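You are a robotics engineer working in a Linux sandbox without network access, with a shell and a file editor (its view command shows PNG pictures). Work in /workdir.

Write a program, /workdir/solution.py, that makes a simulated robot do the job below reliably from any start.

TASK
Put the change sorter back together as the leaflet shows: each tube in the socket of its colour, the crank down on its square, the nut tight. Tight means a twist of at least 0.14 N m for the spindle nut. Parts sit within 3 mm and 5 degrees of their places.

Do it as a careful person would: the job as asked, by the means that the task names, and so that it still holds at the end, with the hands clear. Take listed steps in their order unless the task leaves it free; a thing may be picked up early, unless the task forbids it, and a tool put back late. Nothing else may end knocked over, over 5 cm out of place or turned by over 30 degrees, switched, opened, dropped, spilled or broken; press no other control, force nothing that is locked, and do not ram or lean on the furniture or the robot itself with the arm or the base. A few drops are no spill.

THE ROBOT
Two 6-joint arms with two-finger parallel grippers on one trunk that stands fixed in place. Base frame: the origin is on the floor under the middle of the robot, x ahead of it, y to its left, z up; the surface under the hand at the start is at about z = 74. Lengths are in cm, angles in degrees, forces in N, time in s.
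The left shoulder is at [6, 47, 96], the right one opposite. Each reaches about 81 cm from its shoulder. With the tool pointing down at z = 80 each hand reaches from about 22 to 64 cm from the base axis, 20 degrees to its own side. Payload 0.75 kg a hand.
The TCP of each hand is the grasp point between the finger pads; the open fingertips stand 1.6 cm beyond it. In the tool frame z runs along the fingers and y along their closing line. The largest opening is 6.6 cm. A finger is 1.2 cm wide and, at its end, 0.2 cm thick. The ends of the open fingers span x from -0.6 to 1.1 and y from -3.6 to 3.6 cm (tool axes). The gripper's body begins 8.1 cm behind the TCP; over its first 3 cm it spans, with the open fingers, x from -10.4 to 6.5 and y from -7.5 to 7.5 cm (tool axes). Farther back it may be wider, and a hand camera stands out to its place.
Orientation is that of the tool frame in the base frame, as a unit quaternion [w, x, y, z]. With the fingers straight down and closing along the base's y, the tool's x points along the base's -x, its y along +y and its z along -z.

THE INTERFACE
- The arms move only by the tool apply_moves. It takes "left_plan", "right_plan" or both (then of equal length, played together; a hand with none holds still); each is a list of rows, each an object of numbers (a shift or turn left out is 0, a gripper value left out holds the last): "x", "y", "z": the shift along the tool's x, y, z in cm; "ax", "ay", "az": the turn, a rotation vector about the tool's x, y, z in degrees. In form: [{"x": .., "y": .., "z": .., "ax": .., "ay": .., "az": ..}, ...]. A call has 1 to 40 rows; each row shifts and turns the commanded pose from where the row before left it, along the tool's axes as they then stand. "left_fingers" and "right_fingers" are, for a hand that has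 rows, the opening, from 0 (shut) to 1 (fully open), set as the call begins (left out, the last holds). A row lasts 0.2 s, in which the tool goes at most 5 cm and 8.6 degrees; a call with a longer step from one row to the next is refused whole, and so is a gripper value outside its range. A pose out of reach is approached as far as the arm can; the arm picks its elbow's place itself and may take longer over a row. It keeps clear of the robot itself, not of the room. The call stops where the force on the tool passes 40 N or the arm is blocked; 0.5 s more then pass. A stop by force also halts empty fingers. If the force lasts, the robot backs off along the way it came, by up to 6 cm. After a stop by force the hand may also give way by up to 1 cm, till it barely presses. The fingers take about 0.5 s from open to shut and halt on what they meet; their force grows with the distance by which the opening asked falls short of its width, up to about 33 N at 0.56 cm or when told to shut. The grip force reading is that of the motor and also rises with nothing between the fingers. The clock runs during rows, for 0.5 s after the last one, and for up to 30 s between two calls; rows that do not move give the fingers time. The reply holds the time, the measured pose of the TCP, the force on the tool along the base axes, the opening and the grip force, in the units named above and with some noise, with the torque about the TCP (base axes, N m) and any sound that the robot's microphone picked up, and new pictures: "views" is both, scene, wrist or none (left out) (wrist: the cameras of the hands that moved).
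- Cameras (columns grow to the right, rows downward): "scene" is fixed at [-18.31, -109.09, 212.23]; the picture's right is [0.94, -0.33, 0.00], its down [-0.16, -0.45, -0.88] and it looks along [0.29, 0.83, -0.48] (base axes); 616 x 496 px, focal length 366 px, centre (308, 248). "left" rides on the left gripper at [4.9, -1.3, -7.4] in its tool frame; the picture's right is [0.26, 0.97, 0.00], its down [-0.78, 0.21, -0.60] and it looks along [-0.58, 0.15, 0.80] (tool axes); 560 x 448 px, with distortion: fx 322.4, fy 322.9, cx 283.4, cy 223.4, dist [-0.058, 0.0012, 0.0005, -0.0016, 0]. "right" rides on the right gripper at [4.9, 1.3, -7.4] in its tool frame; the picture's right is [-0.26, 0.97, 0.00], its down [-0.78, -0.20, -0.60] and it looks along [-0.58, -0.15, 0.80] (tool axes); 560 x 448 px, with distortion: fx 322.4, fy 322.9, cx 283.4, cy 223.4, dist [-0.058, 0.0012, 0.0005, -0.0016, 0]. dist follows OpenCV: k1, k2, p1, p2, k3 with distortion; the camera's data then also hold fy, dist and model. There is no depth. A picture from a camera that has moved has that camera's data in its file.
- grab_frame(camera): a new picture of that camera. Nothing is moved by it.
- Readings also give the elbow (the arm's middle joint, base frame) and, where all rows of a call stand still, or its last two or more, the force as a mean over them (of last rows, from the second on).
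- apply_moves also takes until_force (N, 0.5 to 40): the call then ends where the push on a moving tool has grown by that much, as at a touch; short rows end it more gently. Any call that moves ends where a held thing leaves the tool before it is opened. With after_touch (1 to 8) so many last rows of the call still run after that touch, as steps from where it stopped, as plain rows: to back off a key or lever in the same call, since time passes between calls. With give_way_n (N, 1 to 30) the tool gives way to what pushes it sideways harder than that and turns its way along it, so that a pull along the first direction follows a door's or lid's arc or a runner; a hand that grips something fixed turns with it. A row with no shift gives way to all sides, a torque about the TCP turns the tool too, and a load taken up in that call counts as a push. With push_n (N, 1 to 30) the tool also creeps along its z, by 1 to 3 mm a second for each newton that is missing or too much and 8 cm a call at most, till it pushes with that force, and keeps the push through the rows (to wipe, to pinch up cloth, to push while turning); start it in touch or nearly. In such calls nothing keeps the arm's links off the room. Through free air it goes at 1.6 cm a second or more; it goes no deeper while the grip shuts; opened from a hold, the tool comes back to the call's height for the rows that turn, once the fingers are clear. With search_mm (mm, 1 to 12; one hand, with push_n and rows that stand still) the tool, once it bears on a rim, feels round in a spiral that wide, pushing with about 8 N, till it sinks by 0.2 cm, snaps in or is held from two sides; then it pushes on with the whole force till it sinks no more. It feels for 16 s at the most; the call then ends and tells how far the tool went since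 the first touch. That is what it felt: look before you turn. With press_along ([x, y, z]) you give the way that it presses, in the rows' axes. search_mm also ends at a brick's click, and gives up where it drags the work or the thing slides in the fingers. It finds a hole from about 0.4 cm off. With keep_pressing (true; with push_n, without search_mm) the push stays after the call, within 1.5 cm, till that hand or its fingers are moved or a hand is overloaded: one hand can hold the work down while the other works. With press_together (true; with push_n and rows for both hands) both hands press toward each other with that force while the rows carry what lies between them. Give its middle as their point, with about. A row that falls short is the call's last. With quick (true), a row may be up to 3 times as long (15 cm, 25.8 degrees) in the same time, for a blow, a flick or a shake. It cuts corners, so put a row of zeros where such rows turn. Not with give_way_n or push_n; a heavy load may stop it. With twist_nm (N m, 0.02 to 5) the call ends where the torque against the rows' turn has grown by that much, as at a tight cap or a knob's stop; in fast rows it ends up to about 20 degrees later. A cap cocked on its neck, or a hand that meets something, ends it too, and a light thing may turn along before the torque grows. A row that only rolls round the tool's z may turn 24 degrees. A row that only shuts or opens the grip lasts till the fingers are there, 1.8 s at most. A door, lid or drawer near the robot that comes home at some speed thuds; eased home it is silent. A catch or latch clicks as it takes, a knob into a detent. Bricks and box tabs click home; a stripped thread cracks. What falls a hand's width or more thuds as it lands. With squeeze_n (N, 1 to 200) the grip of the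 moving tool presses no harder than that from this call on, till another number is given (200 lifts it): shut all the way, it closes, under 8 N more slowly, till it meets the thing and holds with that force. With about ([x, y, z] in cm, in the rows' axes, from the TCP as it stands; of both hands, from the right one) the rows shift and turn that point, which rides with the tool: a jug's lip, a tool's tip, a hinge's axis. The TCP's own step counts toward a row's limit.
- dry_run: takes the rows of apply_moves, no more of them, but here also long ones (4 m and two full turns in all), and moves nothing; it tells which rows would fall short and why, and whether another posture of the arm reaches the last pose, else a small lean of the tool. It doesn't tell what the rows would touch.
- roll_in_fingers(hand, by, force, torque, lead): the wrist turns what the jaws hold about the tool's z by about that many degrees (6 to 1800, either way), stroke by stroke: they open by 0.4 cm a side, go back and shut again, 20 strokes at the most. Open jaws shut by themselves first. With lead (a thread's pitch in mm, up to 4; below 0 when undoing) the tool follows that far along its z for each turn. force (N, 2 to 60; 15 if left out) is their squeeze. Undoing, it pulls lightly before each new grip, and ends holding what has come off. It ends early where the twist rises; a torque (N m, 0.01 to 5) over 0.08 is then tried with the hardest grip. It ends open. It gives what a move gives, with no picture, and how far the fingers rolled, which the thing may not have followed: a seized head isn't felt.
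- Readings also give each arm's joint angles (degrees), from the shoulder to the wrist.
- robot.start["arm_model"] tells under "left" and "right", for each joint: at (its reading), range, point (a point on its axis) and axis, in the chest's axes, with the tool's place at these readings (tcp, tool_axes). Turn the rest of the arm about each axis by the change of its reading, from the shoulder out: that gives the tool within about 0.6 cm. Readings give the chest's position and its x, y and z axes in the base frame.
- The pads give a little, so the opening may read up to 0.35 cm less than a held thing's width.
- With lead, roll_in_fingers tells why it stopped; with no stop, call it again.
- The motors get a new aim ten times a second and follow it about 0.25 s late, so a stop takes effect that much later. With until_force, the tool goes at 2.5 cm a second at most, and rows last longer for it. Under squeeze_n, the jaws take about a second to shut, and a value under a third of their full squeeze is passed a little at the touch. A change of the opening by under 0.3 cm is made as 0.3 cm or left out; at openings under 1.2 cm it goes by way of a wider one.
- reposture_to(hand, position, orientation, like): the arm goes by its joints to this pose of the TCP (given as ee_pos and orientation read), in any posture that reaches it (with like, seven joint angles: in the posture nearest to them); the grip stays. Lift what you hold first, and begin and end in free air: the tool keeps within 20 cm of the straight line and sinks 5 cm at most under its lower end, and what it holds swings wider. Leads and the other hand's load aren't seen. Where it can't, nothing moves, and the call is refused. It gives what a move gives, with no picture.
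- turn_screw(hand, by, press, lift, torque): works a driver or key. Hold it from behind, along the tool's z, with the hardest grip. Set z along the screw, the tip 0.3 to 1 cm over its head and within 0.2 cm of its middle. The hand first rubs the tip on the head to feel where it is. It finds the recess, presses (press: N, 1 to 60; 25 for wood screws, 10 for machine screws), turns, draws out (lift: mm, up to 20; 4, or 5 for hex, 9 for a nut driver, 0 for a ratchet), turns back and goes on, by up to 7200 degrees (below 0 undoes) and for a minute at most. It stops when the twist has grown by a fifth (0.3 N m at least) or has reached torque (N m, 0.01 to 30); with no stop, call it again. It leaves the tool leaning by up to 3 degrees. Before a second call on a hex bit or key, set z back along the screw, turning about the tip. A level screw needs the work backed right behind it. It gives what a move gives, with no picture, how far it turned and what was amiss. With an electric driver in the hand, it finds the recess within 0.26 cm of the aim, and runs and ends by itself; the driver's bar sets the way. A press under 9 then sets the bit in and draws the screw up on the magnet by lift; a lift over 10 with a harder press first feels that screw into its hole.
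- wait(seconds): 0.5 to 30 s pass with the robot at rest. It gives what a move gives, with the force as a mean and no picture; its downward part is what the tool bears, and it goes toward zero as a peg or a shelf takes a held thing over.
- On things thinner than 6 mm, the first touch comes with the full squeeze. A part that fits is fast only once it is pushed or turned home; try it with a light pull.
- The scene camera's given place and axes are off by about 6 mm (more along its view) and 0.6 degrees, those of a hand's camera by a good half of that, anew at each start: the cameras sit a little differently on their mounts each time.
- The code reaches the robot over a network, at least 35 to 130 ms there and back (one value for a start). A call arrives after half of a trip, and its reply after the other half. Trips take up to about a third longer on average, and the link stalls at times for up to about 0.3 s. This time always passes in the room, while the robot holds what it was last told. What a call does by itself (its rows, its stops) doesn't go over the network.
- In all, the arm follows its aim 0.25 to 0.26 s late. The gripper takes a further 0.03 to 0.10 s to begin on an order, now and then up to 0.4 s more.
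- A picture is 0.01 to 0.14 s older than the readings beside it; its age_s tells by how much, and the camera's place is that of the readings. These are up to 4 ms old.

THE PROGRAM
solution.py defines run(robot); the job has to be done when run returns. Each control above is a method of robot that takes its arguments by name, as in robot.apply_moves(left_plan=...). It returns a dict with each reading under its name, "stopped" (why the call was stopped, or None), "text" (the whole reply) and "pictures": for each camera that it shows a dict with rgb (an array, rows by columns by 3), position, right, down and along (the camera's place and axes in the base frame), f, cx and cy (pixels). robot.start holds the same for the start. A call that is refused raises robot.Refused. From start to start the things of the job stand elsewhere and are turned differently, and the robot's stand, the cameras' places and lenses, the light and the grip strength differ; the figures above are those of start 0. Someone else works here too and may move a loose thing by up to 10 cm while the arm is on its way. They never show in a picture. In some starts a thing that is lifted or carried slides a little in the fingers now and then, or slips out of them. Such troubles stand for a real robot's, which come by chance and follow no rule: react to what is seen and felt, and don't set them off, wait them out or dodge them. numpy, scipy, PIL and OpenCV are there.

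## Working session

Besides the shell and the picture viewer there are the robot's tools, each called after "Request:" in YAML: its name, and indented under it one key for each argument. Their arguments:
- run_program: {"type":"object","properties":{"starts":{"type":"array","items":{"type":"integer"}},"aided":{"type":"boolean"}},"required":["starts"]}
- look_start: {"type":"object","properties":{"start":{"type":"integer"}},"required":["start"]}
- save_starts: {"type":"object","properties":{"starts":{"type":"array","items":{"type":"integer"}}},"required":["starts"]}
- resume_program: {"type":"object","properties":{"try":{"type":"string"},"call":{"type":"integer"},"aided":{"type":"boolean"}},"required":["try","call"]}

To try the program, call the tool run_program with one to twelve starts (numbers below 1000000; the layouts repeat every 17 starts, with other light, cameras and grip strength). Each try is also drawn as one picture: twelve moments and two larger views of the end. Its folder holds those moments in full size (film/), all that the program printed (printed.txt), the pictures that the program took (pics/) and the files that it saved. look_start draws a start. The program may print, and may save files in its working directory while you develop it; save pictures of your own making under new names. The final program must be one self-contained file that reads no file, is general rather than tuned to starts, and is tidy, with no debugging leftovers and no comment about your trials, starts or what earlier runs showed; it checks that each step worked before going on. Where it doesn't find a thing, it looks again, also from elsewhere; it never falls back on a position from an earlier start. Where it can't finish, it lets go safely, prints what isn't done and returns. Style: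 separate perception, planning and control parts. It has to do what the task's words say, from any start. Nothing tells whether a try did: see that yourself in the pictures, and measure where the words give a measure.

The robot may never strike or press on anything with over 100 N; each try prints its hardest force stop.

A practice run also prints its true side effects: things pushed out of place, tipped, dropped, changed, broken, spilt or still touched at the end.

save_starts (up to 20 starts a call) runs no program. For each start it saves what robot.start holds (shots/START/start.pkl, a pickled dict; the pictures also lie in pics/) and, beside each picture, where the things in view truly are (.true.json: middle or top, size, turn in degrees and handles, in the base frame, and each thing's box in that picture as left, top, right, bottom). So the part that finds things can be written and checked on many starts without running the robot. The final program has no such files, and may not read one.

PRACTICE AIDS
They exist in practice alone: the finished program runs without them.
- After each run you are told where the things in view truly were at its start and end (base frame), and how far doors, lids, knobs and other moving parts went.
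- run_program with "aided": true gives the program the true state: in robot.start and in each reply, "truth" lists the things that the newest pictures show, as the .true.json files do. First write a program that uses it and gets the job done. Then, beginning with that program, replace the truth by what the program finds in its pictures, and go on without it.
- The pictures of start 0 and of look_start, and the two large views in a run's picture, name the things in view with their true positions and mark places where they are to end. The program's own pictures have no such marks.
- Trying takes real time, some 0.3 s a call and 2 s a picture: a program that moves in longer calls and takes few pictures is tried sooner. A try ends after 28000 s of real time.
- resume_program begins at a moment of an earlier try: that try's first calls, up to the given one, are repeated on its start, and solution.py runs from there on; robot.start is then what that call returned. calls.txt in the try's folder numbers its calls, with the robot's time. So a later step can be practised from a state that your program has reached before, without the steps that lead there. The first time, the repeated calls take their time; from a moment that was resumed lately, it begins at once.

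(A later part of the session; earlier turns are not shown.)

```bash
cd /workdir && cat src/d_perception.py src/d_world.py
```

```text
# =============================================================================
# Perception: pictures, and outlines fitted to them
# =============================================================================

# Spans of hue (degrees), saturation and brightness, against the table as grey of brightness 1.
COLOUR_SPANS = {TEAL: ((141, 178), (0.11, 0.5), (0.15, 1.2)),
                GREEN: ((105, 142), (0.13, 1.0), (0.15, 1.4)),
                RED: ((-12, 11), (0.27, 1.0), (0.2, 2.2)),
                BLUE: ((210, 236), (0.2, 1.0), (0.25, 1.6)),
                ORANGE: ((14, 27), (0.4, 1.0), (0.25, 2.2)),
                YELLOW: ((44, 58), (0.28, 1.0), (0.5, 2.4)),
                CREAM: ((35, 55), (0.1, 0.32), (0.5, 1.8)),
                BLACK: ((-60, 300), (0.0, 0.3), (0.0, 0.58)),
                BRASS: ((34, 56), (0.38, 1.0), (0.3, 2.4)),
                WOOD: ((26, 35), (0.27, 0.62), (0.5, 1.8))}

# The visible points of an outline: in the body's axes, and in the picture with their normals.
Trace = namedtuple('Trace', 'points pixels normals weights colours shown')
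# pose: the body in the camera's frame; information and gradient: what the picture tells about
# a twist of it; shown: the share of the outline in view; edges, colours: the shares that match.
Sighting = namedtuple('Sighting', 'pose information gradient shown edges colours')


class Lens:
    """Projection of a hand camera."""

    def __init__(self, data):
        self.focal = np.array([data['f'], data.get('fy', data['f'])])
        self.centre = np.array([data['cx'], data['cy']])
        self.distortion = np.array(data.get('dist', np.zeros(5)), float)
        self.size = np.array(data['rgb'].shape[1::-1])

    def project(self, points):
        x, y = np.moveaxis(points[..., :2] / np.maximum(points[..., 2:], 0.3), -1, 0)
        k1, k2, p1, p2, k3 = self.distortion
        r = np.minimum(x * x + y * y, 2.5)
        gain = 1 + r * (k1 + r * (k2 + r * k3))
        bent = np.stack([x * gain + 2 * p1 * x * y + p2 * (r + 2 * x * x),
                         y * gain + 2 * p2 * x * y + p1 * (r + 2 * y * y)], -1)
        return bent * self.focal + self.centre

    def rays(self, pixels):
        matrix = np.r_[np.c_[np.diag(self.focal), self.centre], [[0, 0, 1]]]
        flat = cv2.undistortPoints(np.reshape(pixels, (-1, 1, 2)).astype(float), matrix, self.distortion)
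        return np.c_[flat[:, 0], np.ones(len(flat))]

    def sees(self, points, cover, border=4):
        """Which of the points, in the camera's axes, are in the picture and before its cover."""
        pixels = self.project(points)
        inside = (points[..., 2] > 2) & ((pixels > border) & (pixels < self.size - 1 - border)).all(-1)
        columns, rows = np.moveaxis(np.where(inside[..., None], pixels, 0).astype(int), -1, 0)
        return inside & (points[..., 2] < cover[rows, columns])

    def cover(self, hands, margin, balls=()):
        """Depth of the robot at each pixel, from its hands (pose, opening) and balls (centre, radius)."""
        patches = []
        for tool, opening in hands:
            for finger in transform(tool, finger_corners(opening, np.linspace(1.62, -7.3, 15))):
                patches += list(np.concatenate([finger[1:], finger[:-1]], 1))
        circle = turn('z', np.arange(0, 360, 30))[:, :2, 0]
        for centre, radius in balls:
            across = unit(np.cross(centre, [0, 1, 0]))
            patches.append(centre + radius * circle @ [across, np.cross(unit(centre), across)])
        patches = [points for points in patches if unit(points)[:, 2].max() > 0.55]
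        depth = np.full(self.size[::-1], np.inf, np.float32)
        for points in sorted(patches, key=lambda points: -points[:, 2].mean()):
            cv2.fillConvexPoly(depth, cv2.convexHull(self.project(points).astype(np.int32)),
                               points[:, 2].mean())
        return cv2.erode(depth, np.ones((2 * margin + 1,) * 2, np.uint8))


def sample(image, pixels):
    return cv2.remap(image, pixels.astype(np.float32), None, cv2.INTER_LINEAR,
                     borderMode=cv2.BORDER_REPLICATE)


def slopes(image):
    return [cv2.Sobel(image, cv2.CV_32F, *order, scale=1 / 8) for order in ((1, 0), (0, 1))]


def edge_worth(slope, level):
    """How surely, from 0 to 1, a slope of colour at this brightness is an edge."""
    contrast = (slope / (0.02 + 0.05 * level)) ** 2
    return contrast / (contrast + 2)


class Picture:
    """A hand camera's picture, scaled to the table's colour."""

    def __init__(self, hand, lens, rgb, white):
        self.hand, self.lens, self.cover = hand, lens, None
        self.image = cv2.GaussianBlur(rgb / white, (0, 0), 0.6).astype(np.float32)
        across, down = slopes(self.image)
        xx, xy, yy = (cv2.transform(a * b, np.ones((1, 3))) for a, b in
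                      ((across, across), (across, down), (down, down)))
        worth = edge_worth(np.sqrt(xx + yy), cv2.cvtColor(self.image, cv2.COLOR_RGB2GRAY)) / (xx + yy + 1e-9)
        # Twice an edge's direction, as a vector, so that crossing edges cancel out.
        self.edge_field = cv2.GaussianBlur(cv2.merge([(xx - yy) * worth, 2 * xy * worth]), (0, 0), 1.5)
        self.hsv = cv2.cvtColor(cv2.GaussianBlur(self.image, (0, 0), 0.7), cv2.COLOR_RGB2HSV)
        self.hsv[..., 0] = (self.hsv[..., 0] + 60) % 360 - 60
        self._masks, self._borders = {}, {}

    def mask(self, colour):
        if colour not in self._masks:
            low, high = np.array(COLOUR_SPANS[colour], float).T
            self._masks[colour] = (cv2.inRange(self.hsv, low, high) > 0).astype(np.float32)
        return self._masks[colour]

    def border_field(self, colour):
        """Vectors that point out of the patches of a colour, about 1 long at their borders."""
        if colour not in self._borders:
            self._borders[colour] = -6.0 * cv2.merge(slopes(cv2.GaussianBlur(self.mask(colour), (0, 0), 2.5)))
        return self._borders[colour]

    def blobs(self, colour, least_area):
        """Middles and areas of the patches of a colour, largest first."""
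        mask = (self.mask(colour) * np.isinf(self.cover)).astype(np.uint8)
        mask = cv2.morphologyEx(mask, cv2.MORPH_CLOSE, np.ones((3, 3), np.uint8))
        _, _, stats, middles = cv2.connectedComponentsWithStats(mask)
        order = [i for i in 1 + np.argsort(-stats[1:, 4]) if stats[i, 4] >= least_area]
        return middles[order], stats[order, 4]


def trace(shape, pose, picture, others=()):
    """The outline of a body at a pose in the camera's frame, less what the other bodies hide."""
    lens, eye = picture.lens, inverse(pose)[:3, 3]
    outline = shape.outline(eye)
    seen = np.flatnonzero(~shape.hides(outline.probes, eye))
    whole = len(seen)
    seen = seen[lens.sees(transform(pose, outline.points[seen]), picture.cover)]
    for other, other_pose in others:
        local = transform(inverse(other_pose) @ pose, np.vstack([outline.probes[seen], eye]))
        seen = seen[~other.hides(local[:-1], local[-1])]
    points, tangents, outward, rim, colours, _ = (column[seen] for column in outline)
    placed = transform(pose, points)
    pixels = lens.project(placed)
    along, out = (100 * (lens.project(transform(pose, points + 0.01 * way)) - pixels)
                  for way in (tangents, outward))
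    normals = unit(along) @ [[0, 1], [-1, 0]]
    normals *= np.where((out * normals).sum(1, keepdims=True) < 0, -1, 1)
    kept = np.linalg.norm(along, axis=1) * placed[:, 2] > 0.25 * lens.focal[0]
    weights = np.where(rim, 1.0, 0.4) * np.where(colours == GLASS, 0.3, 1.0)
    columns = points, pixels, normals, weights, np.where(rim, colours, ANY)
    return Trace(*(column[kept] for column in columns), len(seen) / max(whole, 1))


def pixel_slopes(lens, pose, points):
    """How the pixels of a body's points move with a twist of its pose (n x 2 x 6)."""
    placed = transform(pose, points)
    pixels = lens.project(placed)
    shifts = np.stack([1e3 * (lens.project(placed + 1e-3 * axis) - pixels) for axis in pose[:3, :3].T], -1)
    return np.concatenate([shifts, np.cross(points[:, None], shifts)], -1)


def seek_outline(shape, pose, spread, picture, others, random):
    """The pose, within its covariance, whose outline lies best on the picture; and its score."""
    found = trace(shape, pose, picture, others)
    if len(found.points) < 8:
        return pose, -np.inf
    points, pixels, normals, weights, colours = (column[::len(found.points) // 110 + 1] for column in found[:5])
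    motion = pixel_slopes(picture.lens, pose, points)
    doubled = np.c_[normals[:, 0] ** 2 - normals[:, 1] ** 2, 2 * normals.prod(1)]
    root = np.linalg.cholesky(spread)
    best, width = np.zeros(6), 1.3 * np.eye(6)
    for count in (900, 300, 200, 200):
        draws = np.vstack([best, best + random.standard_normal((count, 6)) @ width.T])
        moved = pixels + (draws @ (motion @ root).reshape(-1, 6).T).reshape(len(draws), -1, 2)
        match = np.einsum('kni,ni->kn', sample(picture.edge_field, moved), doubled)
        for colour in set(colours) & set(COLOUR_SPANS):
            chosen = colours == colour
            match[:, chosen] += np.einsum('kni,ni->kn', sample(picture.border_field(colour), moved[:, chosen]),
                                          normals[chosen])
        scores = match @ weights / weights.sum() - 0.004 * (draws ** 2).sum(1)
        order = np.argsort(-scores)
        best, leaders = draws[order[0]], draws[order[:24]]
        width = np.linalg.cholesky(0.6 * np.cov(leaders.T) + 0.05 * width @ width.T)
    return pose @ twist_pose(root @ best), scores.max() * found.shown ** 0.5


def edge_candidates(picture, found, reach):
    """Offsets and worths of the edges that cross each point's normal."""
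    steps = np.arange(-reach - 1, reach + 1.01, 0.5)
    lines = found.pixels[:, None] + steps[:, None] * found.normals[:, None]
    sideways = (found.normals @ [[0, 1], [-1, 0]])[:, None]
    profile = sum(sample(picture.image, lines + aside * sideways) for aside in (-1.2, 0, 1.2)) / 3
    slope = np.linalg.norm(profile[:, 2:] - profile[:, :-2], axis=2)
    before, here, after = slope[:, :-2], slope[:, 1:-1], slope[:, 2:]
    fine = np.clip(0.25 * (before - after) / np.minimum(before - 2 * here + after, -1e-9), -0.3, 0.3)
    peaks = (here >= before) & (here > after)
    return steps[2:-2] + fine, peaks * edge_worth(here, profile[:, 2:-2].mean(2))


def fit_outline(shape, pose, expected, spread, picture, others, reaches=(6, 3)):
    """Draws a pose onto the picture's edges, held to the expected one by its covariance."""
    prior = np.linalg.inv(spread)
    for reach in reaches:
        found = trace(shape, pose, picture, others)
        if len(found.points) < 8:
            return None
        offsets, worths = edge_candidates(picture, found, reach)
        motion = np.einsum('ni,nij->nj', found.normals, pixel_slopes(picture.lens, pose, found.points))
        strain, step = pose_twist(inverse(expected) @ pose), np.zeros(6)
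        rows = np.arange(len(motion))
        for scale in np.repeat(np.maximum(reach * np.array([0.5, 0.35, 0.25, 0.2]), 0.6), 2):
            misses = offsets - (motion @ step)[:, None]
            chosen = (worths / (1 + (misses / scale) ** 2)).argmax(1)
            miss, worth = misses[rows, chosen], found.weights * worths[rows, chosen]
            weighted = motion.T * worth / (1 + (miss / scale) ** 2) ** 2 / max(1, scale ** 2)
            information = weighted @ motion
            step += np.linalg.solve(information + prior, weighted @ miss - prior @ (strain + step))
        pose = pose @ twist_pose(step)
    inside = found.pixels + ((motion @ step - 2.0)[:, None] * found.normals)
    matches = [sample(picture.mask(colour), inside[None, found.colours == colour])[0]
               for colour in set(found.colours) & set(COLOUR_SPANS)]
    return Sighting(pose, information, prior @ (strain + step), found.shown,
                    (worth / (1 + miss ** 2)).sum() / found.weights.sum(),
                    np.concatenate(matches).mean() if matches else 0.6)


class Fingers:
    """The edges by which a hand's own camera sees its fingers."""

    # Two ends, measured from the pad, the span between them that is used, and the way out.
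    EDGES = [((0.735, 0.146, 1.626), (1.769, 2.475, -3.5), (0.03, 0.65, 16), (1, 1, 0)),
             ((0.735, 0, 1.626), (-0.259, 0, 1.597), (0.2, 0.8, 6), (0, -1, 0.2)),
             ((-0.259, 0, 1.597), (-2.448, 0.609, -4.5), (0.04, 0.8, 16), (0, -1, 0))]

    def __init__(self, opening):
        self.rows = []
        for (first, last, span, outward), side in product(self.EDGES, ([1, 1, 1], [1, -1, 1])):
            way = np.subtract(last, first)
            self.rows += [np.array([np.add(first, [0, opening / 2, 0]) + share * way, unit(way), outward]) * side
                          for share in np.linspace(*span)]

    def outline(self, eye):
        points, tangents, outward = np.swapaxes(self.rows, 0, 1)
        return Outline(points, tangents, outward, np.ones(len(points), bool), np.full(len(points), BLACK), points)

    def hides(self, points, eye):
        return np.zeros(len(points), bool)


# =============================================================================
# Perception: where the hands and the parts truly are
# =============================================================================

TABLE_LEVEL = 74.0
WORK_AREA = np.array([[16, -56], [86, 62]])


def covariance(lengths, angles):
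    """Covariance of a twist with these standard deviations."""
    return np.diag(np.r_[np.broadcast_to(lengths, 3), np.radians(np.broadcast_to(angles, 3))] ** 2)


def on_table(length, angle):
    return covariance((length, length, 0.005), (0.05, 0.05, angle))


class World:
    """A Kalman filter over the errors of both arms and the poses of the parts.

    Each pose is kept in the frame of its holder: the table, a hand or another part.
    """

    OFFSETS = np.array([1.3, 1.2, 1.1, 2.7, 2.2, 3.2])
    GIVE = np.array([0, 0.4, 0.6, 0.3, 0.3, 0])
    FLEX = np.array([0.1, 0.1, 0.12, 0.15, 0.15, 0.15])
    FLEX_TRAVEL = 40.0
    MODEL_ERROR = covariance(0.012, 0.12)

    def __init__(self, start):
        cameras = [hand + ' camera' for hand in HANDS]
        sizes = {**dict.fromkeys(HANDS, 18), **dict.fromkeys(['table', *cameras, *PARTS], 6)}
        ends = np.cumsum(list(sizes.values()))
        self.slots = {name: slice(end - size, end) for (name, size), end in zip(sizes.items(), ends)}
        self.spread = np.zeros((ends[-1],) * 2)
        self.linkages = {hand: Linkage(hand) for hand in HANDS}
        self.holders, self.poses, self.joints, self.openings = {}, {}, {}, {}
        self.put('table', None, shift(z=TABLE_LEVEL), covariance((0, 0, 0.3), 0))
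        for hand, camera in zip(HANDS, cameras):
            self.put(camera, hand, CAMERA_MOUNT[hand], covariance(0.25, 0.4))
            self.joints[hand] = read_joints(hand, start)
            self._block(hand)[:] = np.diag(np.r_[self.OFFSETS, self.GIVE, self.FLEX] ** 2)
        self.read(start)

    def _block(self, name):
        return self.spread[self.slots[name], self.slots[name]]

    def _map(self, name, rows):
        """Makes the errors of one name this linear function of all the errors."""
        change = np.eye(len(self.spread))
        change[self.slots[name]] = rows
        self.spread = change @ self.spread @ change.T

    def read(self, reply):
        """Takes in the readings of a reply."""
        for hand in HANDS:
            joints = read_joints(hand, reply)
            kept = np.exp(-np.abs(joints - self.joints[hand]).max() / self.FLEX_TRAVEL)
            self.linkages[hand].errors[2] *= kept
            self._map(hand, np.eye(len(self.spread))[self.slots[hand]] * np.repeat([1, 1, kept], 6)[:, None])
            self._block(hand)[12:, 12:] += np.diag(self.FLEX ** 2) * (1 - kept ** 2)
            self.joints[hand], self.openings[hand] = joints, reply[hand + '_gripper_width']

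    def locate(self, name):
        """A pose in the base frame, and the twist there that each of the errors gives it."""
        motion = np.zeros((6, len(self.spread)))
        if name is None:
            return np.eye(4), motion
        if name in HANDS:
            frames, pose = self.linkages[name].chain(self.joints[name])
            twists = joint_twists(frames)
            motion[:, self.slots[name]] = np.hstack([twists, twists * joint_loads(self.joints[name]), twists])
        else:
            holder, motion = self.locate(self.holders[name])
            pose = holder @ self.poses[name]
            motion[:, self.slots[name]] = adjoint(pose)
        return pose, motion

    def between(self, frame, name):
        """A pose in the frame of another, and the twist in its own axes that each error gives it."""
        (origin, origin_motion), (pose, motion) = self.locate(frame), self.locate(name)
        return inverse(origin) @ pose, adjoint(inverse(pose)) @ (motion - origin_motion)

    def pose(self, name, frame=None):
        return self.between(frame, name)[0]

    def doubt(self, name, frame=None):
        """Covariance of a pose in the frame of another."""
        motion = self.between(frame, name)[1]
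        return motion @ self.spread @ motion.T

    def parts(self):
        return [name for name in PARTS if name in self.poses]

    def rests_on(self, name, holder):
        """Whether this is the holder or is held by it, also by way of other parts."""
        return name == holder or (name in self.holders and self.rests_on(self.holders[name], holder))

    def put(self, name, holder, pose, spread):
        self.holders[name], self.poses[name] = holder, pose
        self._map(name, 0)
        self._block(name)[:] = spread

    def spin(self, name, degrees):
        """Turns a symmetric part's frame about its z."""
        change = turn('z', degrees)
        self.poses[name] = self.poses[name] @ change
        self._map(name, adjoint(inverse(change)) @ np.eye(len(self.spread))[self.slots[name]])

    def forget(self, name):
        del self.holders[name], self.poses[name]

    def loosen(self, name, spread):
        self._block(name)[:] += spread

    def hand_over(self, name, holder, spread):
        """Gives a part, where it is, to another holder."""
        self.poses[name], motion = self.between(holder, name)
        self.holders[name] = holder
        self._map(name, motion)
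        self.loosen(name, spread)

    def observe(self, frame, name, pose, information, gradient=0):
        """Takes in what is known of a pose in the frame of another."""
        total, identity = np.zeros(len(self.spread)), np.eye(len(self.spread))
        for _ in range(3):
            estimate, motion = self.between(frame, name)
            pull = motion.T @ (gradient - information @ pose_twist(inverse(pose) @ estimate))
            damping = np.linalg.inv(identity + self.spread @ motion.T @ information @ motion)
            step = damping @ (self.spread @ pull - total)
            total += step
            for hand in HANDS:
                self.linkages[hand].errors += step[self.slots[hand]].reshape(3, 6)
            for body in self.poses:
                self.poses[body] = self.poses[body] @ twist_pose(step[self.slots[body]])
        spread = damping @ self.spread
        self.spread = (spread + spread.T) / 2

    def take_in(self, hand, name, sighting):
        """Takes in a sighting by a hand's camera, trusting it no more than the models deserve."""
        share = np.linalg.inv(np.eye(6) + sighting.information @ self.MODEL_ERROR)
        self.observe(hand + ' camera', name, sighting.pose, share @ sighting.information, share @ sighting.gradient)

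    def balls(self, hand):
        """Centres and radii of balls that cover an arm, without its fingers."""
        return self.linkages[hand].balls(self.joints[hand], BODY_BALLS)


def is_good(seen):
    return seen is not None and seen.edges > 0.42 and seen.colours > 0.5


class Vision:
    """Finds the parts in the hand cameras' pictures and keeps the world up to date."""

    def __init__(self, world, start):
        self.world = world
        self.lenses = {hand: Lens(start['pictures'][hand]) for hand in HANDS}
        self.greys = {hand: [] for hand in HANDS}
        self.misses = dict.fromkeys(PARTS, 0)
        self.random = np.random.default_rng(0)
        self.log = []

    def develop(self, hand, data):
        """The picture that a hand's camera has just taken."""
        lens, world, rgb = self.lenses[hand], self.world, data['rgb']
        if len(self.greys[hand]) < 7:
            bare = np.isinf(lens.cover([(inverse(CAMERA_MOUNT[hand]), world.openings[hand])], 12))
            self.greys[hand].append(np.median(rgb[bare][::7], 0))
        picture = Picture(hand, lens, rgb, np.median(self.greys[hand], 0))
        self.mask_robot(picture)
        return picture

    def mask_robot(self, picture):
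        world, camera = self.world, picture.hand + ' camera'
        centres, radii = world.balls(OTHER_HAND[picture.hand])
        picture.cover = picture.lens.cover([(world.pose(hand, camera), world.openings[hand]) for hand in HANDS], 3,
                                           zip(transform(inverse(world.pose(camera)), centres), radii))

    def calibrate(self, picture):
        """Finds how the camera sits on its hand from the empty fingers."""
        world, hand = self.world, picture.hand
        fingers, expected = Fingers(world.openings[hand]), world.pose(hand, hand + ' camera')
        spread = world.doubt(hand, hand + ' camera') + World.MODEL_ERROR
        picture.cover = np.full_like(picture.cover, np.inf)
        pose, _ = seek_outline(fingers, expected, spread, picture, (), self.random)
        sighting = fit_outline(fingers, pose, expected, spread, picture, (), (12, 6, 3))
        if sighting and sighting.edges > 0.5:
            world.take_in(hand, hand, sighting)
        self.mask_robot(picture)
        return sighting

    def others(self, picture, name, pose):
        """The parts that may hide some of a part at this pose, in the camera's frame."""
        shape, bodies = PARTS[name].shape, []
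        middle = transform(pose, shape.centre[None])[0]
        for other in self.world.parts():
            body, place = PARTS[other].shape, self.world.pose(other, picture.hand + ' camera')
            centre = transform(place, body.centre[None])[0]
            nearest = middle * np.clip(centre @ middle / (middle @ middle), 0, 1)
            if other != name and np.linalg.norm(centre - nearest) < shape.radius + body.radius:
                bodies.append((body, place))
        return bodies

    def sight(self, picture, name, slack=0):
        """Fits a known part to the picture, near where it is thought to be."""
        camera, shape = picture.hand + ' camera', PARTS[name].shape
        expected = self.world.pose(name, camera)
        spread = self.world.doubt(name, camera) + 4 * World.MODEL_ERROR + slack
        others = self.others(picture, name, expected)
        pose, score = seek_outline(shape, expected, spread, picture, others, self.random)
        return fit_outline(shape, pose, expected, spread, picture, others) if np.isfinite(score) else None

    def track(self, picture, name):
        """Follows a part; tells if it is where it should be, or None if the picture cannot tell."""
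        world = self.world
        if np.linalg.norm(world.pose(name, picture.hand + ' camera')[:3, 3]) > 62:
            return None
        seen = self.sight(picture, name)
        if seen is None or seen.shown < 0.12:
            return None
        if seen.edges < 0.58 or not is_good(seen):
            slack = on_table(0.8, 6) if world.holders[name] == 'table' else covariance(0.35, 5)
            loose = self.sight(picture, name, slack)
            if is_good(loose) and loose.shown > 0.3 and loose.edges > seen.edges + 0.09:
                world.loosen(name, slack)
                seen = loose
        self.log.append((picture.hand, name, seen))
        if is_good(seen):
            world.take_in(picture.hand, name, seen)
            return True
        return False if seen.shown > 0.55 else None

    def seeds(self, picture, name):
        """Places over the table, not yet taken, at which the picture shows a part's key colour."""
        world, (colour, key, _) = self.world, PARTS[name].key
        camera = world.pose(picture.hand + ' camera', 'table')
        middles, areas = picture.blobs(colour, 25)
        if not len(areas):
            return []
        rays = picture.lens.rays(middles) @ camera[:3, :3].T
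        depths = (key[2] - camera[2, 3]) / np.minimum(rays[:, 2], -1e-3)
        places = camera[:3, 3] + depths[:, None] * rays
        shares = areas * (depths / picture.lens.focal[0]) ** 2 / PARTS[name].patch
        usable = ((depths < 70) & (shares > 0.15) & (shares < 3.5)
                  & ((places[:, :2] > WORK_AREA[0]) & (places[:, :2] < WORK_AREA[1])).all(1))
        for other in world.parts():
            if other != name:
                local, shape = transform(world.pose('table', other), places), PARTS[other].shape
                usable &= ((local < shape.low - 0.3) | (local > shape.high + 0.3))[:, :2].any(1)
        return places[usable][:4]

    def discover(self, picture, name):
        """The best sighting of a part standing anywhere on the table, and its pose there."""
        part, camera = PARTS[name], picture.hand + ' camera'
        table = self.world.pose('table', camera)
        eye, from_key, slack = inverse(table)[:3, 3], inverse(shift(*part.key[1])), part.key[2]
        guesses = []
        for place, yaw in product(self.seeds(picture, name), range(0, part.symmetry, 20)):
            guess = shift(*place) @ turn('z', yaw) @ from_key
            carry, ray = adjoint(inverse(guess)), unit(place - eye) @ guess[:3, :3]
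            free = carry @ self.world.doubt('table', camera) @ carry.T + on_table(30, 9)
            across = (np.eye(3) - np.outer(ray, ray)) @ adjoint(from_key)[:3] / slack
            spread = np.linalg.inv(np.linalg.inv(free) + across.T @ across)
            others = self.others(picture, name, table @ guess)
            guesses.append((*seek_outline(part.shape, table @ guess, spread, picture, others, self.random),
                            spread, others))
        sightings = []
        for pose, _, spread, others in sorted(guesses, key=lambda guess: -guess[1])[:3]:
            pose, _ = seek_outline(part.shape, pose, spread / 3, picture, others, self.random)
            sightings.append(fit_outline(part.shape, pose, pose, spread, picture, others))
        return max(filter(None, sightings), key=lambda seen: seen.edges * seen.colours * seen.shown ** 0.3, default=None)

    def find(self, picture, name):
        """Seeks a part anywhere on the table; tells if it was found."""
        world, seen = self.world, self.discover(picture, name)
        if not (is_good(seen) and seen.colours > 0.7 and seen.shown > (0.5 if name == 'base' else 0.8)):
            return False
        pose = world.pose(picture.hand + ' camera', 'table') @ seen.pose
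        world.put(name, 'table', shift(*pose[:2, 3]) @ turn('z', yaw_of(pose)), on_table(20, 30))
        world.take_in(picture.hand, name, seen)
        if name == 'stand' and 'shield' not in world.poses:
            world.put('shield', 'stand', shift(z=STAND_FLOOR), covariance((0.3, 0.05, 0.03), (2, 0.3, 0.5)))
        return True

    def update(self, pictures):
        """Follows the known parts and seeks the missing ones; returns the names of those seen."""
        world, verdicts = self.world, {}
        for picture in pictures:
            for name in sorted(PARTS, key=lambda name: -PARTS[name].patch):
                if name in world.poses:
                    verdicts.setdefault(name, []).append(self.track(picture, name))
                elif name != 'shield' and (name == 'base' or 'base' in world.poses):
                    verdicts.setdefault(name, []).append(self.find(picture, name) or None)
        for name, verdict in verdicts.items():
            self.misses[name] = 0 if any(verdict) else self.misses[name] + verdict.count(False)
        return {name for name, verdict in verdicts.items() if any(verdict)}
```

```bash
cd /workdir && cat src/e_planning.py src/f_control.py src/g_job.py
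```

```text
# =============================================================================
# Planning
# =============================================================================

APPROACH = 7.0      # how far behind a grasp the hand stops to look
HOVER = 1.2         # how far above its first touch a part is held to be looked at
OPEN_ROOM = 2.2     # how far from everything a hand stays while it travels
RELEASE_GAP = 0.5   # how much wider than a part the fingers open to let it go

# The spans of distance, and of angle from the vertical, from which to look.
ViewStyle = namedtuple('ViewStyle', 'distances slants may_stay')
SURVEY_VIEW = ViewStyle((38, 46), (0, 30), False)
CLOSE_VIEW = ViewStyle((22, 36), (5, 35), False)
SIDE_VIEW = ViewStyle((20, 42), (35, 75), True)

Transfer = namedtuple('Transfer', 'cost hand grasp source target')


class Obstacles:
    """The table, and the bodies and balls that a hand has to keep clear of."""

    def __init__(self, table, bodies, balls=None):
        self.table, self.bodies, self.balls = table, bodies, balls

    def clearance(self, centres, radii):
        """Least gap, up to 3 cm, that each set of balls leaves to the obstacles."""
        points = centres.reshape(-1, 3)
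        radii = np.broadcast_to(radii, centres.shape[:-1]).ravel()
        gaps = np.minimum(points[:, 2] - self.table + 0.4 - radii, 3.0)
        for shape, pose in self.bodies:
            local = transform(inverse(pose), points)
            near = np.flatnonzero(((local > shape.low - 3 - radii[:, None])
                                   & (local < shape.high + 3 + radii[:, None])).all(1))
            gaps[near] = np.minimum(gaps[near], shape.distance(local[near]) - radii[near])
        if self.balls is not None:
            for centre, radius in zip(*self.balls):
                gaps = np.minimum(gaps, np.linalg.norm(points - centre, axis=1) - radii - radius - 3.0)
        return gaps.reshape(centres.shape[:-1]).min(-1)

    def hides(self, points, eye):
        """Which of the points something hides from the eye."""
        rays = unit(eye - points)
        hidden = np.zeros(len(points), bool)
        for shape, pose in self.bodies:
            local = transform(inverse(pose), np.vstack([points + 0.5 * rays, eye]))
            hidden |= shape.hides(local[:-1], local[-1])
        if self.balls is not None:
            offsets = self.balls[0][:, None] - points
            along = np.clip((offsets * rays).sum(2), 0, np.linalg.norm(eye - points, axis=1))
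            misses = np.linalg.norm(offsets - along[..., None] * rays, axis=2)
            hidden |= (misses < self.balls[1][:, None] + 0.4).any(0)
        return hidden

    def arm_clearance(self, linkage, joints, carried):
        return self.clearance(*linkage.balls(joints, carried))


def equivalents(pose, period):
    """The pose turned about its z by each multiple of the period."""
    return pose @ turn('z', np.arange(0, 360, period))


def posture_cost(linkage, tools):
    """Cost of holding the tool at these poses: infinite out of reach, high near its ends."""
    joints = linkage.solve(tools)
    margin = joint_margin(joints)
    cost = 12 / (np.maximum(margin, 0) + 1) + (joints[..., 3] / 90) ** 2
    return np.where(margin > 0.3, cost, np.inf)


def station_costs(linkage, grasps, poses, rise, openings=None, obstacles=None):
    """Cost of each grasp (rows) on a part at each pose (columns), with the way to and from it."""
    tools = poses[None] @ np.array([grasp.pose for grasp in grasps])[:, None]
    stops = np.array([tools, tools @ shift(z=-2.5), tools @ shift(z=-APPROACH), shift(z=rise) @ tools])
    costs = posture_cost(linkage, stops).max(0)
    if obstacles is not None:
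        for opening in np.unique(openings):
            chosen = np.isfinite(costs) & (openings == opening)[:, None]
            joints = linkage.solve(stops[:, chosen])
            room = obstacles.arm_clearance(linkage, joints, hand_balls(opening)).min(0)
            costs[chosen] += np.where(room > 0.02, 4 * np.maximum(1 - room / 0.8, 0) ** 2, np.inf)
    return costs


def plan_transfer(linkages, part, source, targets, rise, obstacles):
    """The best hand and grasp to take a part from its pose to one of the targets."""
    sources = equivalents(source, part.symmetry)
    wide = np.array([grasp.opening for grasp in part.grasps])
    narrow = np.array([max(grasp.width + RELEASE_GAP, 1.3) for grasp in part.grasps])
    best = Transfer(np.inf, None, None, None, None)
    for linkage in linkages:
        picks = station_costs(linkage, part.grasps, sources, 4.0, wide, obstacles)
        usable = np.flatnonzero(np.isfinite(picks.min(1)))
        if len(usable):
            grasps, picks = [part.grasps[i] for i in usable], picks[usable]
            places = station_costs(linkage, grasps, targets, rise, narrow[usable], obstacles)
            costs = 0.5 * picks.min(1) + places.min(1) + [grasp.cost for grasp in grasps]
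            i = costs.argmin()
            if costs[i] < best.cost:
                best = Transfer(costs[i], linkage.hand, grasps[i], sources[picks[i].argmin()],
                                targets[places[i].argmin()])
    return best


def plan_route(linkage, start, goal, carried, obstacles):
    """Way points in joint angles that lead clear of the obstacles to the goal, or None."""
    def room(first, second):
        return obstacles.arm_clearance(linkage, linkage.line(first, second, 1.5, 5.0), carried).min()

    def gateways(joints):
        """Postures in the open that are easily reached from this one."""
        tool, here = linkage.tool(joints), obstacles.arm_clearance(linkage, joints, carried)
        inward = unit(SHOULDER[linkage.hand][:2] - tool[:2, 3])
        options = linkage.solve(np.array([shift(*(back * inward), up) @ tool @ shift(z=-draw)
                                          for up, back, draw in product((0, 3, 7, 12, 18, 26), (0, 7, 16), (0, 6))]))
        options[0] = joints
        options = options[joint_margin(options) > min(joint_margin(joints) - 0.1, 1)]
        options = options[obstacles.arm_clearance(linkage, options, carried) > OPEN_ROOM + 0.2]
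        return [option for option in options if room(joints, option) > min(here - 0.35, 1.5)]

    routes = [[out, into] for out, into in product(gateways(start), gateways(goal))]
    routes.sort(key=lambda route: np.linalg.norm(np.diff([start, *route, goal], axis=0)[:, :5], axis=1).sum())
    routes = routes[:20] + routes[20::5] + [[out, resting_joints(linkage), into] for out, into in routes[::11]]
    for route in routes:
        if all(room(first, second) > OPEN_ROOM for first, second in zip(route, route[1:])):
            return route + [goal]
    return None


def resting_joints(linkage):
    return linkage.solve(shift(24, 48 * SIDE[linkage.hand], 108) @ DOWN)


def plan_view(linkage, joints, lens, points, weights, style, obstacles, random, across=None):
    """Joint angles, best first, at which the hand's camera sees the most of the points.

    With across, the place of another camera, views that cross its line of sight are preferred.
    """
    count, middle = 5000, np.average(points, 0, weights)
    aims = points[random.choice(len(points), count, p=weights / weights.sum())]
    aims += random.uniform(0, 1, (count, 1)) * (middle - aims)
    cameras = (shift(*aims.T) @ turn('z', random.uniform(0, 360, count))
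               @ turn('y', 180 - random.uniform(*style.slants, count))
               @ turn('z', random.uniform(0, 360, count))
               @ shift(z=-random.uniform(*style.distances, count))
               @ turn('x', random.uniform(-18, 4, count)))
    mount = CAMERA_MOUNT[linkage.hand]
    angles = linkage.solve(cameras @ inverse(mount))
    usable = (joint_margin(angles) > 8) & (cameras[:, 0, 3] > 22) & (np.abs(cameras[:, 1, 3]) < 58)
    usable[usable] = obstacles.arm_clearance(linkage, angles[usable], hand_balls(FULL_OPENING)) > 2.9
    angles = angles[usable]
    if style.may_stay and obstacles.arm_clearance(linkage, joints, hand_balls(FULL_OPENING)) > 2.0:
        angles = np.vstack([angles, joints])
    cameras = linkage.tool(angles) @ mount

    sights = cameras[:, None, :3, 3] - points
    ranges = np.linalg.norm(sights, axis=2)
    slants = np.degrees(np.arccos(sights[..., 2] / ranges))
    fingers = lens.cover([(inverse(mount), FULL_OPENING)], 12)
    worth = (weights * lens.sees(transform(inverse(cameras), points), fingers, 15)
             * np.minimum(style.distances[0] / ranges, 1) * (slants < style.slants[1] + 18))
    travel = np.abs(angles - joints).max(1, initial=0)
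    ease = np.where(travel > 0, 1 - travel / 500, 1.2)
    if across is not None:
        crossing = np.cross(unit(cameras[:, :3, 3] - middle), unit(across - middle))
        ease *= 0.3 + np.linalg.norm(crossing, axis=1)
    scores = {i: ease[i] * (worth[i] * ~obstacles.hides(points, cameras[i, :3, 3])).sum()
              for i in np.argsort(-worth.sum(1) * ease)[:60]}
    return [angles[i] for i in sorted(scores, key=scores.get, reverse=True)[:6]]


# =============================================================================
# Control
# =============================================================================

class Trouble(Exception):
    """A step did not go as planned."""


class Arm:
    """Drives one soft arm in joint angles, making up for its sag and its friction."""

    SAG = np.array([0, 1.3, 0.5, 0, 0, 0])
    FRICTION = np.array([0.25, 0.3, 0.3, 0.2, 0.25, 0.2])
    LOADED_FRICTION = np.array([0, 0.5, 0.25, 0, 0, 0])
    COMMAND_LOW = np.array([-174, -103, 15, -174, -104, -174])
    COMMAND_HIGH = np.array([174, 69.8, 177, 174, 125, 174])

    def __init__(self, robot, hand, on_reply):
        self.robot, self.hand, self.on_reply = robot, hand, on_reply
        self.nominal = Linkage(hand)
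        # By joint: what its sag and its friction differ from the model, and the covariance of the two.
        self.lags = np.zeros((6, 2))
        self.lag_spread = np.tile(np.diag([0.3, 0.15]) ** 2, (6, 1, 1))
        self.reply = robot.start
        self.command = self.joints = read_joints(hand, robot.start)

    def note(self, reply):
        self.reply, self.joints = reply, read_joints(self.hand, reply)
        self.opening = reply[self.hand + '_gripper_width']
        self.on_reply(reply)

    def _command_for(self, joints, heading=0):
        loads = joint_loads(joints)
        sag = self.SAG * loads + self.lags[:, 0]
        friction = self.FRICTION + self.LOADED_FRICTION * np.abs(loads) + self.lags[:, 1]
        return np.clip(joints - sag + friction * heading, self.COMMAND_LOW, self.COMMAND_HIGH)

    def _learn(self, start, goal, heading):
        """Corrects each moved joint's sag and friction by where it came to rest."""
        travel = np.abs(goal - start)
        self.lag_spread += np.diag([0.2, 0.06]) ** 2 * min(travel[:5].max() / 40 + 0.004, 1)
        for joint in np.flatnonzero(np.abs(heading) == 1):
            row, spread = np.array([1, -heading[joint]]), self.lag_spread[joint]
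            gain = spread @ row / (row @ spread @ row + 0.17 ** 2)
            self.lags[joint] += gain * np.clip(self.joints[joint] - goal[joint], -1, 1)
            self.lag_spread[joint] -= np.outer(gain, row @ spread)

    def take_over(self):
        """Sets the commanded pose outright, to where it holds the arm as it stands."""
        self.command = self._command_for(self.joints)
        pose = self.nominal.tool(self.command)
        orientation = np.roll(Rotation.from_matrix(pose[:3, :3]).as_quat(), 1)
        self.note(self.robot.reposture_to(hand=self.hand, position=pose[:3, 3].tolist(),
                                           orientation=orientation.tolist()))

    def _rows_to(self, command):
        """Rows from the last commanded pose to this one."""
        rows = []
        for joints in self.nominal.line(self.command, command, 4.8, 8.3):
            twist = pose_twist(inverse(self.nominal.tool(self.command)) @ self.nominal.tool(joints))
            values = np.r_[twist[:3], np.degrees(twist[3:])].tolist()
            rows.append(dict(zip(('x', 'y', 'z', 'ax', 'ay', 'az'), values)))
            self.command = joints
        return rows

    def _send(self, rows, **options):
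        for first in range(0, len(rows), 40):
            last = first + 40 >= len(rows)
            chosen = {key: value for key, value in options.items() if last or key != 'views'}
            self.note(self.robot.apply_moves(**{self.hand + '_plan': rows[first:first + 40]}, **chosen))
            stop = self.reply['stopped']
            if stop:
                self.take_over()
                raise Trouble(f'the {self.hand} arm was stopped ({stop})')

    def follow(self, path, dwell=1, learn=True, relax=True, **options):
        """Moves through these joint angles, one to a row, then eases off so that no joint creeps on."""
        start, rows, heading = self.joints, [], np.zeros(6)
        for previous, joints in zip([start, *path], path):
            heading = np.clip(heading + (joints - previous) / 0.12, -1, 1)
            rows += self._rows_to(self._command_for(joints, heading))
        rows += [{}] * dwell
        if relax:
            rows += self._rows_to(self._command_for(path[-1]))
        self._send(rows, **options)
        if learn:
            self._learn(start, path[-1], heading)

    def hold(self, rows=1, **options):
        """Stands still for some rows."""
        self._send([{}] * rows, **options)

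    def set_fingers(self, opening, **options):
        self.hold(3, **{self.hand + '_fingers': min(opening / FULL_OPENING, 1.0)}, **options)


# =============================================================================
# Control: both arms, with their cameras, among the parts
# =============================================================================

class Workbench:
    """Looks, and moves either hand clear of everything that is known to be on the table."""

    UNSEEN = Shape(9, Box((20, 95), (-70, 70), (0, SPINDLE_TOP + 0.5), GLASS))
    LEAFLET = Shape(9, Box((70, 100), (-60, 18), (0, 27), GLASS))

    def __init__(self, robot):
        self.robot = robot
        self.world = World(robot.start)
        self.vision = Vision(self.world, robot.start)
        self.arms = {hand: Arm(robot, hand, self.world.read) for hand in HANDS}
        self.random = np.random.default_rng(1)
        self.surveyed = False

    def held(self, hand):
        return [name for name in self.world.parts() if self.world.holders[name] == hand]

    def obstacles(self, hand=None, without=()):
        """What is in the way of a hand; with no hand, the things alone."""
        world, table = self.world, self.world.pose('table')
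        bodies = [(PARTS[name].shape, world.pose(name)) for name in world.parts()
                  if name not in without and world.holders[name] != hand]
        bodies += [(self.LEAFLET, table)] + [(self.UNSEEN, table)] * (not self.surveyed)
        balls = None
        if hand:
            other = OTHER_HAND[hand]
            balls = world.linkages[other].balls(world.joints[other], hand_balls(world.openings[other], coarse=True))
        return Obstacles(table[2, 3], bodies, balls)

    def carried(self, hand, opening=None):
        """Balls, in the tool's axes, that cover a hand and what it holds."""
        balls = [hand_balls(max(opening or 0, self.world.openings[hand]))]
        for name in self.held(hand):
            points = transform(self.world.pose(name, hand), PARTS[name].shape.samples)
            balls.append(np.c_[points, np.full(len(points), 0.2)])
        return np.vstack(balls)

    def look(self, *hands):
        """Takes and reads pictures; returns the names of the parts that were seen."""
        reply = self.robot.apply_moves(views='wrist', **{hand + '_plan': [{}] for hand in hands})
        for arm in self.arms.values():
            arm.note(reply)
        for name in self.held('left') + self.held('right'):
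            self.world.loosen(name, covariance(0.03, 0.4))
        self.pictures = [self.vision.develop(hand, reply['pictures'][hand]) for hand in hands]
        if not self.surveyed:
            for picture in self.pictures:
                self.vision.calibrate(picture)
        return self.vision.update(self.pictures)

    def travel(self, hand, goal, opening=None, yield_way=True):
        """Takes an arm round the obstacles to these joint angles; tells if there was a way."""
        arm, linkage, other = self.arms[hand], self.world.linkages[hand], OTHER_HAND[hand]
        carried, obstacles = self.carried(hand, opening), self.obstacles(hand)
        crowded = Obstacles(0, [], obstacles.balls).arm_clearance(linkage, goal, carried) < 1.0
        route = None if crowded else plan_route(linkage, arm.joints, goal, carried, obstacles)
        if route is None:
            return (yield_way and self.travel(other, resting_joints(self.world.linkages[other]), yield_way=False)
                    and self.travel(hand, goal, opening, yield_way=False))
        path = []
        for leg, (first, second) in enumerate(zip([arm.joints, *route], route)):
            if np.abs(second - first).max() > 0.01:
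                line = linkage.line(first, second, 2.2 if leg in (0, len(route) - 1) else 4.2, 7.4)
                path += [(first + line[0]) / 2, *line[:-1], (np.vstack([first, line])[-2] + second) / 2, second]
        fingers = {} if opening is None else {hand + '_fingers': opening / FULL_OPENING}
        arm.follow(path or [goal], **fingers)
        return True

    def glide(self, hand, pose, step=1.5, **options):
        """Moves a tool straight to a pose."""
        linkage, start = self.world.linkages[hand], self.world.pose(hand)
        twist = pose_twist(inverse(start) @ pose)
        count = int(np.max(np.divide(gap(start, pose), [step, 3 * step]))) + 1
        path = linkage.solve(np.array([start @ twist_pose(twist * (i + 1) / count) for i in range(count)]))
        if joint_margin(path).min() < -4:
            raise Trouble(f'the {hand} hand cannot reach far enough')
        self.arms[hand].follow(path, **options)

    def settle(self, hand, pose, tolerance, point=(0, 0, 0), tries=3):
        """Glides to a pose, and corrects until a point of the tool is near enough its place."""
        for _ in range(tries):
            self.glide(hand, pose)
            if gap(pose @ shift(*point), self.world.pose(hand) @ shift(*point))[0] < tolerance:
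                break

    def view(self, hand, points, weights, style, across=None, opening=FULL_OPENING):
        """Brings a hand's camera to where it sees the points; tells if it got there."""
        views = plan_view(self.world.linkages[hand], self.arms[hand].joints, self.vision.lenses[hand],
                          points, weights, style, self.obstacles(hand), self.random, across)
        return any(joints is self.arms[hand].joints or np.allclose(joints, self.arms[hand].joints)
                   or self.travel(hand, joints, opening, yield_way=False) for joints in views)

    def rest(self, hand):
        return self.travel(hand, resting_joints(self.world.linkages[hand]))

    def survey(self, names, least_views=0):
        """Looks over the table from changing places until these parts are found."""
        world = self.world
        spots = np.array([(x, y, TABLE_LEVEL + 2) for x in np.arange(24, 82, 4) for y in np.arange(-52, 58, 4)])
        coverage = np.zeros(len(spots))
        for count in range(24):
            if count >= least_views and all(name in world.poses for name in names):
                return
            hand = HANDS[count // 3 % 2]
            if count % 3 == 0:
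                self.rest(OTHER_HAND[hand])
            weights = 0.3 ** coverage * (spots[:, 1] * SIDE[hand] > -8) + 1e-9
            if 'base' not in world.poses:
                weights *= 1 + 5 * (np.abs(spots[:, 1]) < 14)
            self.view(hand, spots, weights, SURVEY_VIEW, opening=FULL_OPENING - 1.2 * (count % 2))
            self.look(hand)
            for name in world.parts():
                if self.vision.misses[name] >= 2 and world.holders.get(name) == 'table':
                    self.lose(name)
            camera = world.pose(hand + ' camera')
            local = transform(inverse(camera), spots)
            ranges = np.linalg.norm(local, axis=1)
            coverage += (self.pictures[0].lens.sees(local, self.pictures[0].cover, 25) * np.minimum(45 / ranges, 1) ** 2
                         * (camera[2, 3] - spots[:, 2] > 0.66 * ranges))
        raise Trouble('not found: ' + ', '.join(name for name in names if name not in world.poses))

    def lose(self, name):
        """Forgets where a part and all on it are."""
        for other in [other for other in self.world.parts() if self.world.rests_on(other, name)]:
            self.world.forget(other)
            self.vision.misses[other] = 0

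    def inspect(self, hand, name, style=CLOSE_VIEW):
        """Looks closely at a part; tells if it was seen."""
        points = transform(self.world.pose(name), PARTS[name].shape.samples)
        points = points[::len(points) // 80 + 1]
        return self.view(hand, points, np.ones(len(points)), style) and name in self.look(hand)


# =============================================================================
# Control: the steps of the job
# =============================================================================

class Assembly:
    """Takes each part to its seat."""

    def __init__(self, bench):
        self.bench, self.world = bench, bench.world

    def prepare(self):
        bench = self.bench
        for arm in bench.arms.values():
            arm.take_over()
        bench.look(*HANDS)
        bench.survey(PARTS, least_views=6)
        bench.surveyed = True

    def seat_pose(self, name):
        return self.world.pose(SEATS[name].host) @ SEATS[name].pose

    def plan(self, name):
        seat, world = SEATS[name], self.world
        return plan_transfer(world.linkages.values(), PARTS[name], world.pose(name),
                             equivalents(self.seat_pose(name), seat.turns), seat.travel + HOVER,
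                             self.bench.obstacles(without=[name]))

    def pick(self, name, transfer):
        """Takes hold of a part and lifts it clear."""
        bench, world, hand, grasp = self.bench, self.world, transfer.hand, transfer.grasp
        arm = bench.arms[hand]
        world.spin(name, yaw_of(inverse(world.pose(name)) @ transfer.source))

        def tool(back):
            return world.pose(name) @ grasp.pose @ shift(z=-back)

        if not bench.travel(hand, world.linkages[hand].solve(tool(APPROACH)), grasp.opening):
            raise Trouble(f'no way to the {name}')
        for back in (3.5, 0):
            if name not in bench.look(hand):
                raise Trouble(f'the {name} is not where it was')
            bench.settle(hand, tool(back), 0.15)
        miss = pose_twist(world.pose(name, hand) @ grasp.pose) * [1, 0, 1, 0, 1, 0]
        arm.set_fingers(0)
        note('grip', name, arm.opening, grasp.width, pose_twist(world.pose(name, hand) @ grasp.pose))
        if not grasp.width - 0.45 < arm.opening < grasp.width + 0.3:
            raise Trouble(f'the fingers missed the {name}')
        carry = adjoint(grasp.pose)
        world.put(name, hand, twist_pose(miss) @ inverse(grasp.pose),
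                  carry @ covariance((0.15, 0.08, 0.15), (2, 3, 2)) @ carry.T)
        bench.glide(hand, shift(z=4.0) @ world.pose(hand), 1.0)
        bench.look(hand)

    def tool_for(self, name, place):
        """The pose of the tool that puts the held part at this place."""
        return place @ self.world.pose(self.world.holders[name], name)

    def bring(self, name):
        """Carries the held part over its seat and brings the other camera to watch."""
        bench, world, seat = self.bench, self.world, SEATS[name]
        hand = world.holders[name]
        linkage, other = world.linkages[hand], OTHER_HAND[hand]
        grasp = Grasp(world.pose(hand, name), 0, 0, 0)
        turns = np.arange(0, 360, seat.turns)
        costs = station_costs(linkage, [grasp], self.seat_pose(name) @ turn('z', turns), seat.travel + HOVER,
                              np.array([max(world.openings[hand] + RELEASE_GAP, 1.3)]), bench.obstacles(without=[name]))
        self.target = seat.pose @ turn('z', turns[costs.argmin()])
        note('bring', name, costs.min())
        stops = linkage.solve(np.array([self.tool_at(name, seat.travel + rise) for rise in np.arange(2 * HOVER, 12)]))
        room = bench.obstacles(without=[name]).arm_clearance(linkage, stops, bench.carried(hand))
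        if not bench.travel(hand, stops[(np.minimum(room, OPEN_ROOM + 0.3) - 9 * (joint_margin(stops) < 0)).argmax()]):
            raise Trouble(f'no way to the seat of the {name}')
        bench.look(hand)
        bench.glide(hand, self.tool_at(name, seat.travel + HOVER))
        self.watch(name, other)

    def watch(self, name, observer):
        bench, world = self.bench, self.world
        own = transform(world.pose(name), PARTS[name].shape.samples)
        base = transform(world.pose('base'), PARTS['base'].shape.samples)
        own, base = own[::len(own) // 60 + 1], base[::len(base) // 90 + 1]
        nearness = 1 / (3 + np.linalg.norm(base - world.pose(name)[:3, 3], axis=1)) ** 2
        return bench.view(observer, np.vstack([own, base]), np.r_[np.full(len(own), 1 / len(own)), nearness / nearness.sum()],
                          SIDE_VIEW, world.pose(OTHER_HAND[observer] + ' camera')[:3, 3])

    def tool_at(self, name, height, aside=(0, 0)):
        return self.tool_for(name, self.world.pose(SEATS[name].host) @ self.target @ shift(*aside, height))

    def offset(self, name):
        """The part's twist from its place."""
        return pose_twist(inverse(self.target) @ self.world.pose(name, SEATS[name].host))

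    def insert(self, name):
        bench, world, seat = self.bench, self.world, SEATS[name]
        hand = world.holders[name]
        for attempt in range(12):
            bench.look(*HANDS)
            note('hover', name, self.offset(name), np.sqrt(np.diag(world.doubt(name, seat.host))))
            bench.settle(hand, self.tool_at(name, seat.travel + 0.4), 0.12, world.pose(name, hand)[:3, 3])
            if attempt == 0:
                continue
            bench.glide(hand, self.tool_at(name, max(seat.travel - 0.7, 0)), 0.3, learn=False)
            note('peck', name, self.offset(name))
            if self.offset(name)[2] < seat.travel - 0.4:
                break
        else:
            raise Trouble(f'the {name} does not go in')
        bench.glide(hand, self.tool_at(name, -0.3), 0.5, learn=False)
        bench.look(*HANDS)
        note('down', name, self.offset(name))

    def release(self, name):
        bench, world, seat = self.bench, self.world, SEATS[name]
        hand = world.holders[name]
        bench.arms[hand].set_fingers(max(world.openings[hand] + RELEASE_GAP + 0.2, 1.3))
        world.put(name, seat.host, self.target, covariance(0.1, 1.5))
        bench.glide(hand, world.pose(hand) @ shift(z=-APPROACH), 1.0)
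        bench.look(*HANDS)
        note('seated', name, self.offset(name))

    def fit(self, name):
        transfer = self.plan(name)
        if transfer.hand is None:
            raise Trouble(f'no grasp for the {name}')
        self.pick(name, transfer)
        self.bring(name)
        checkpoint('hover ' + name)
        self.insert(name)
        self.release(name)
```

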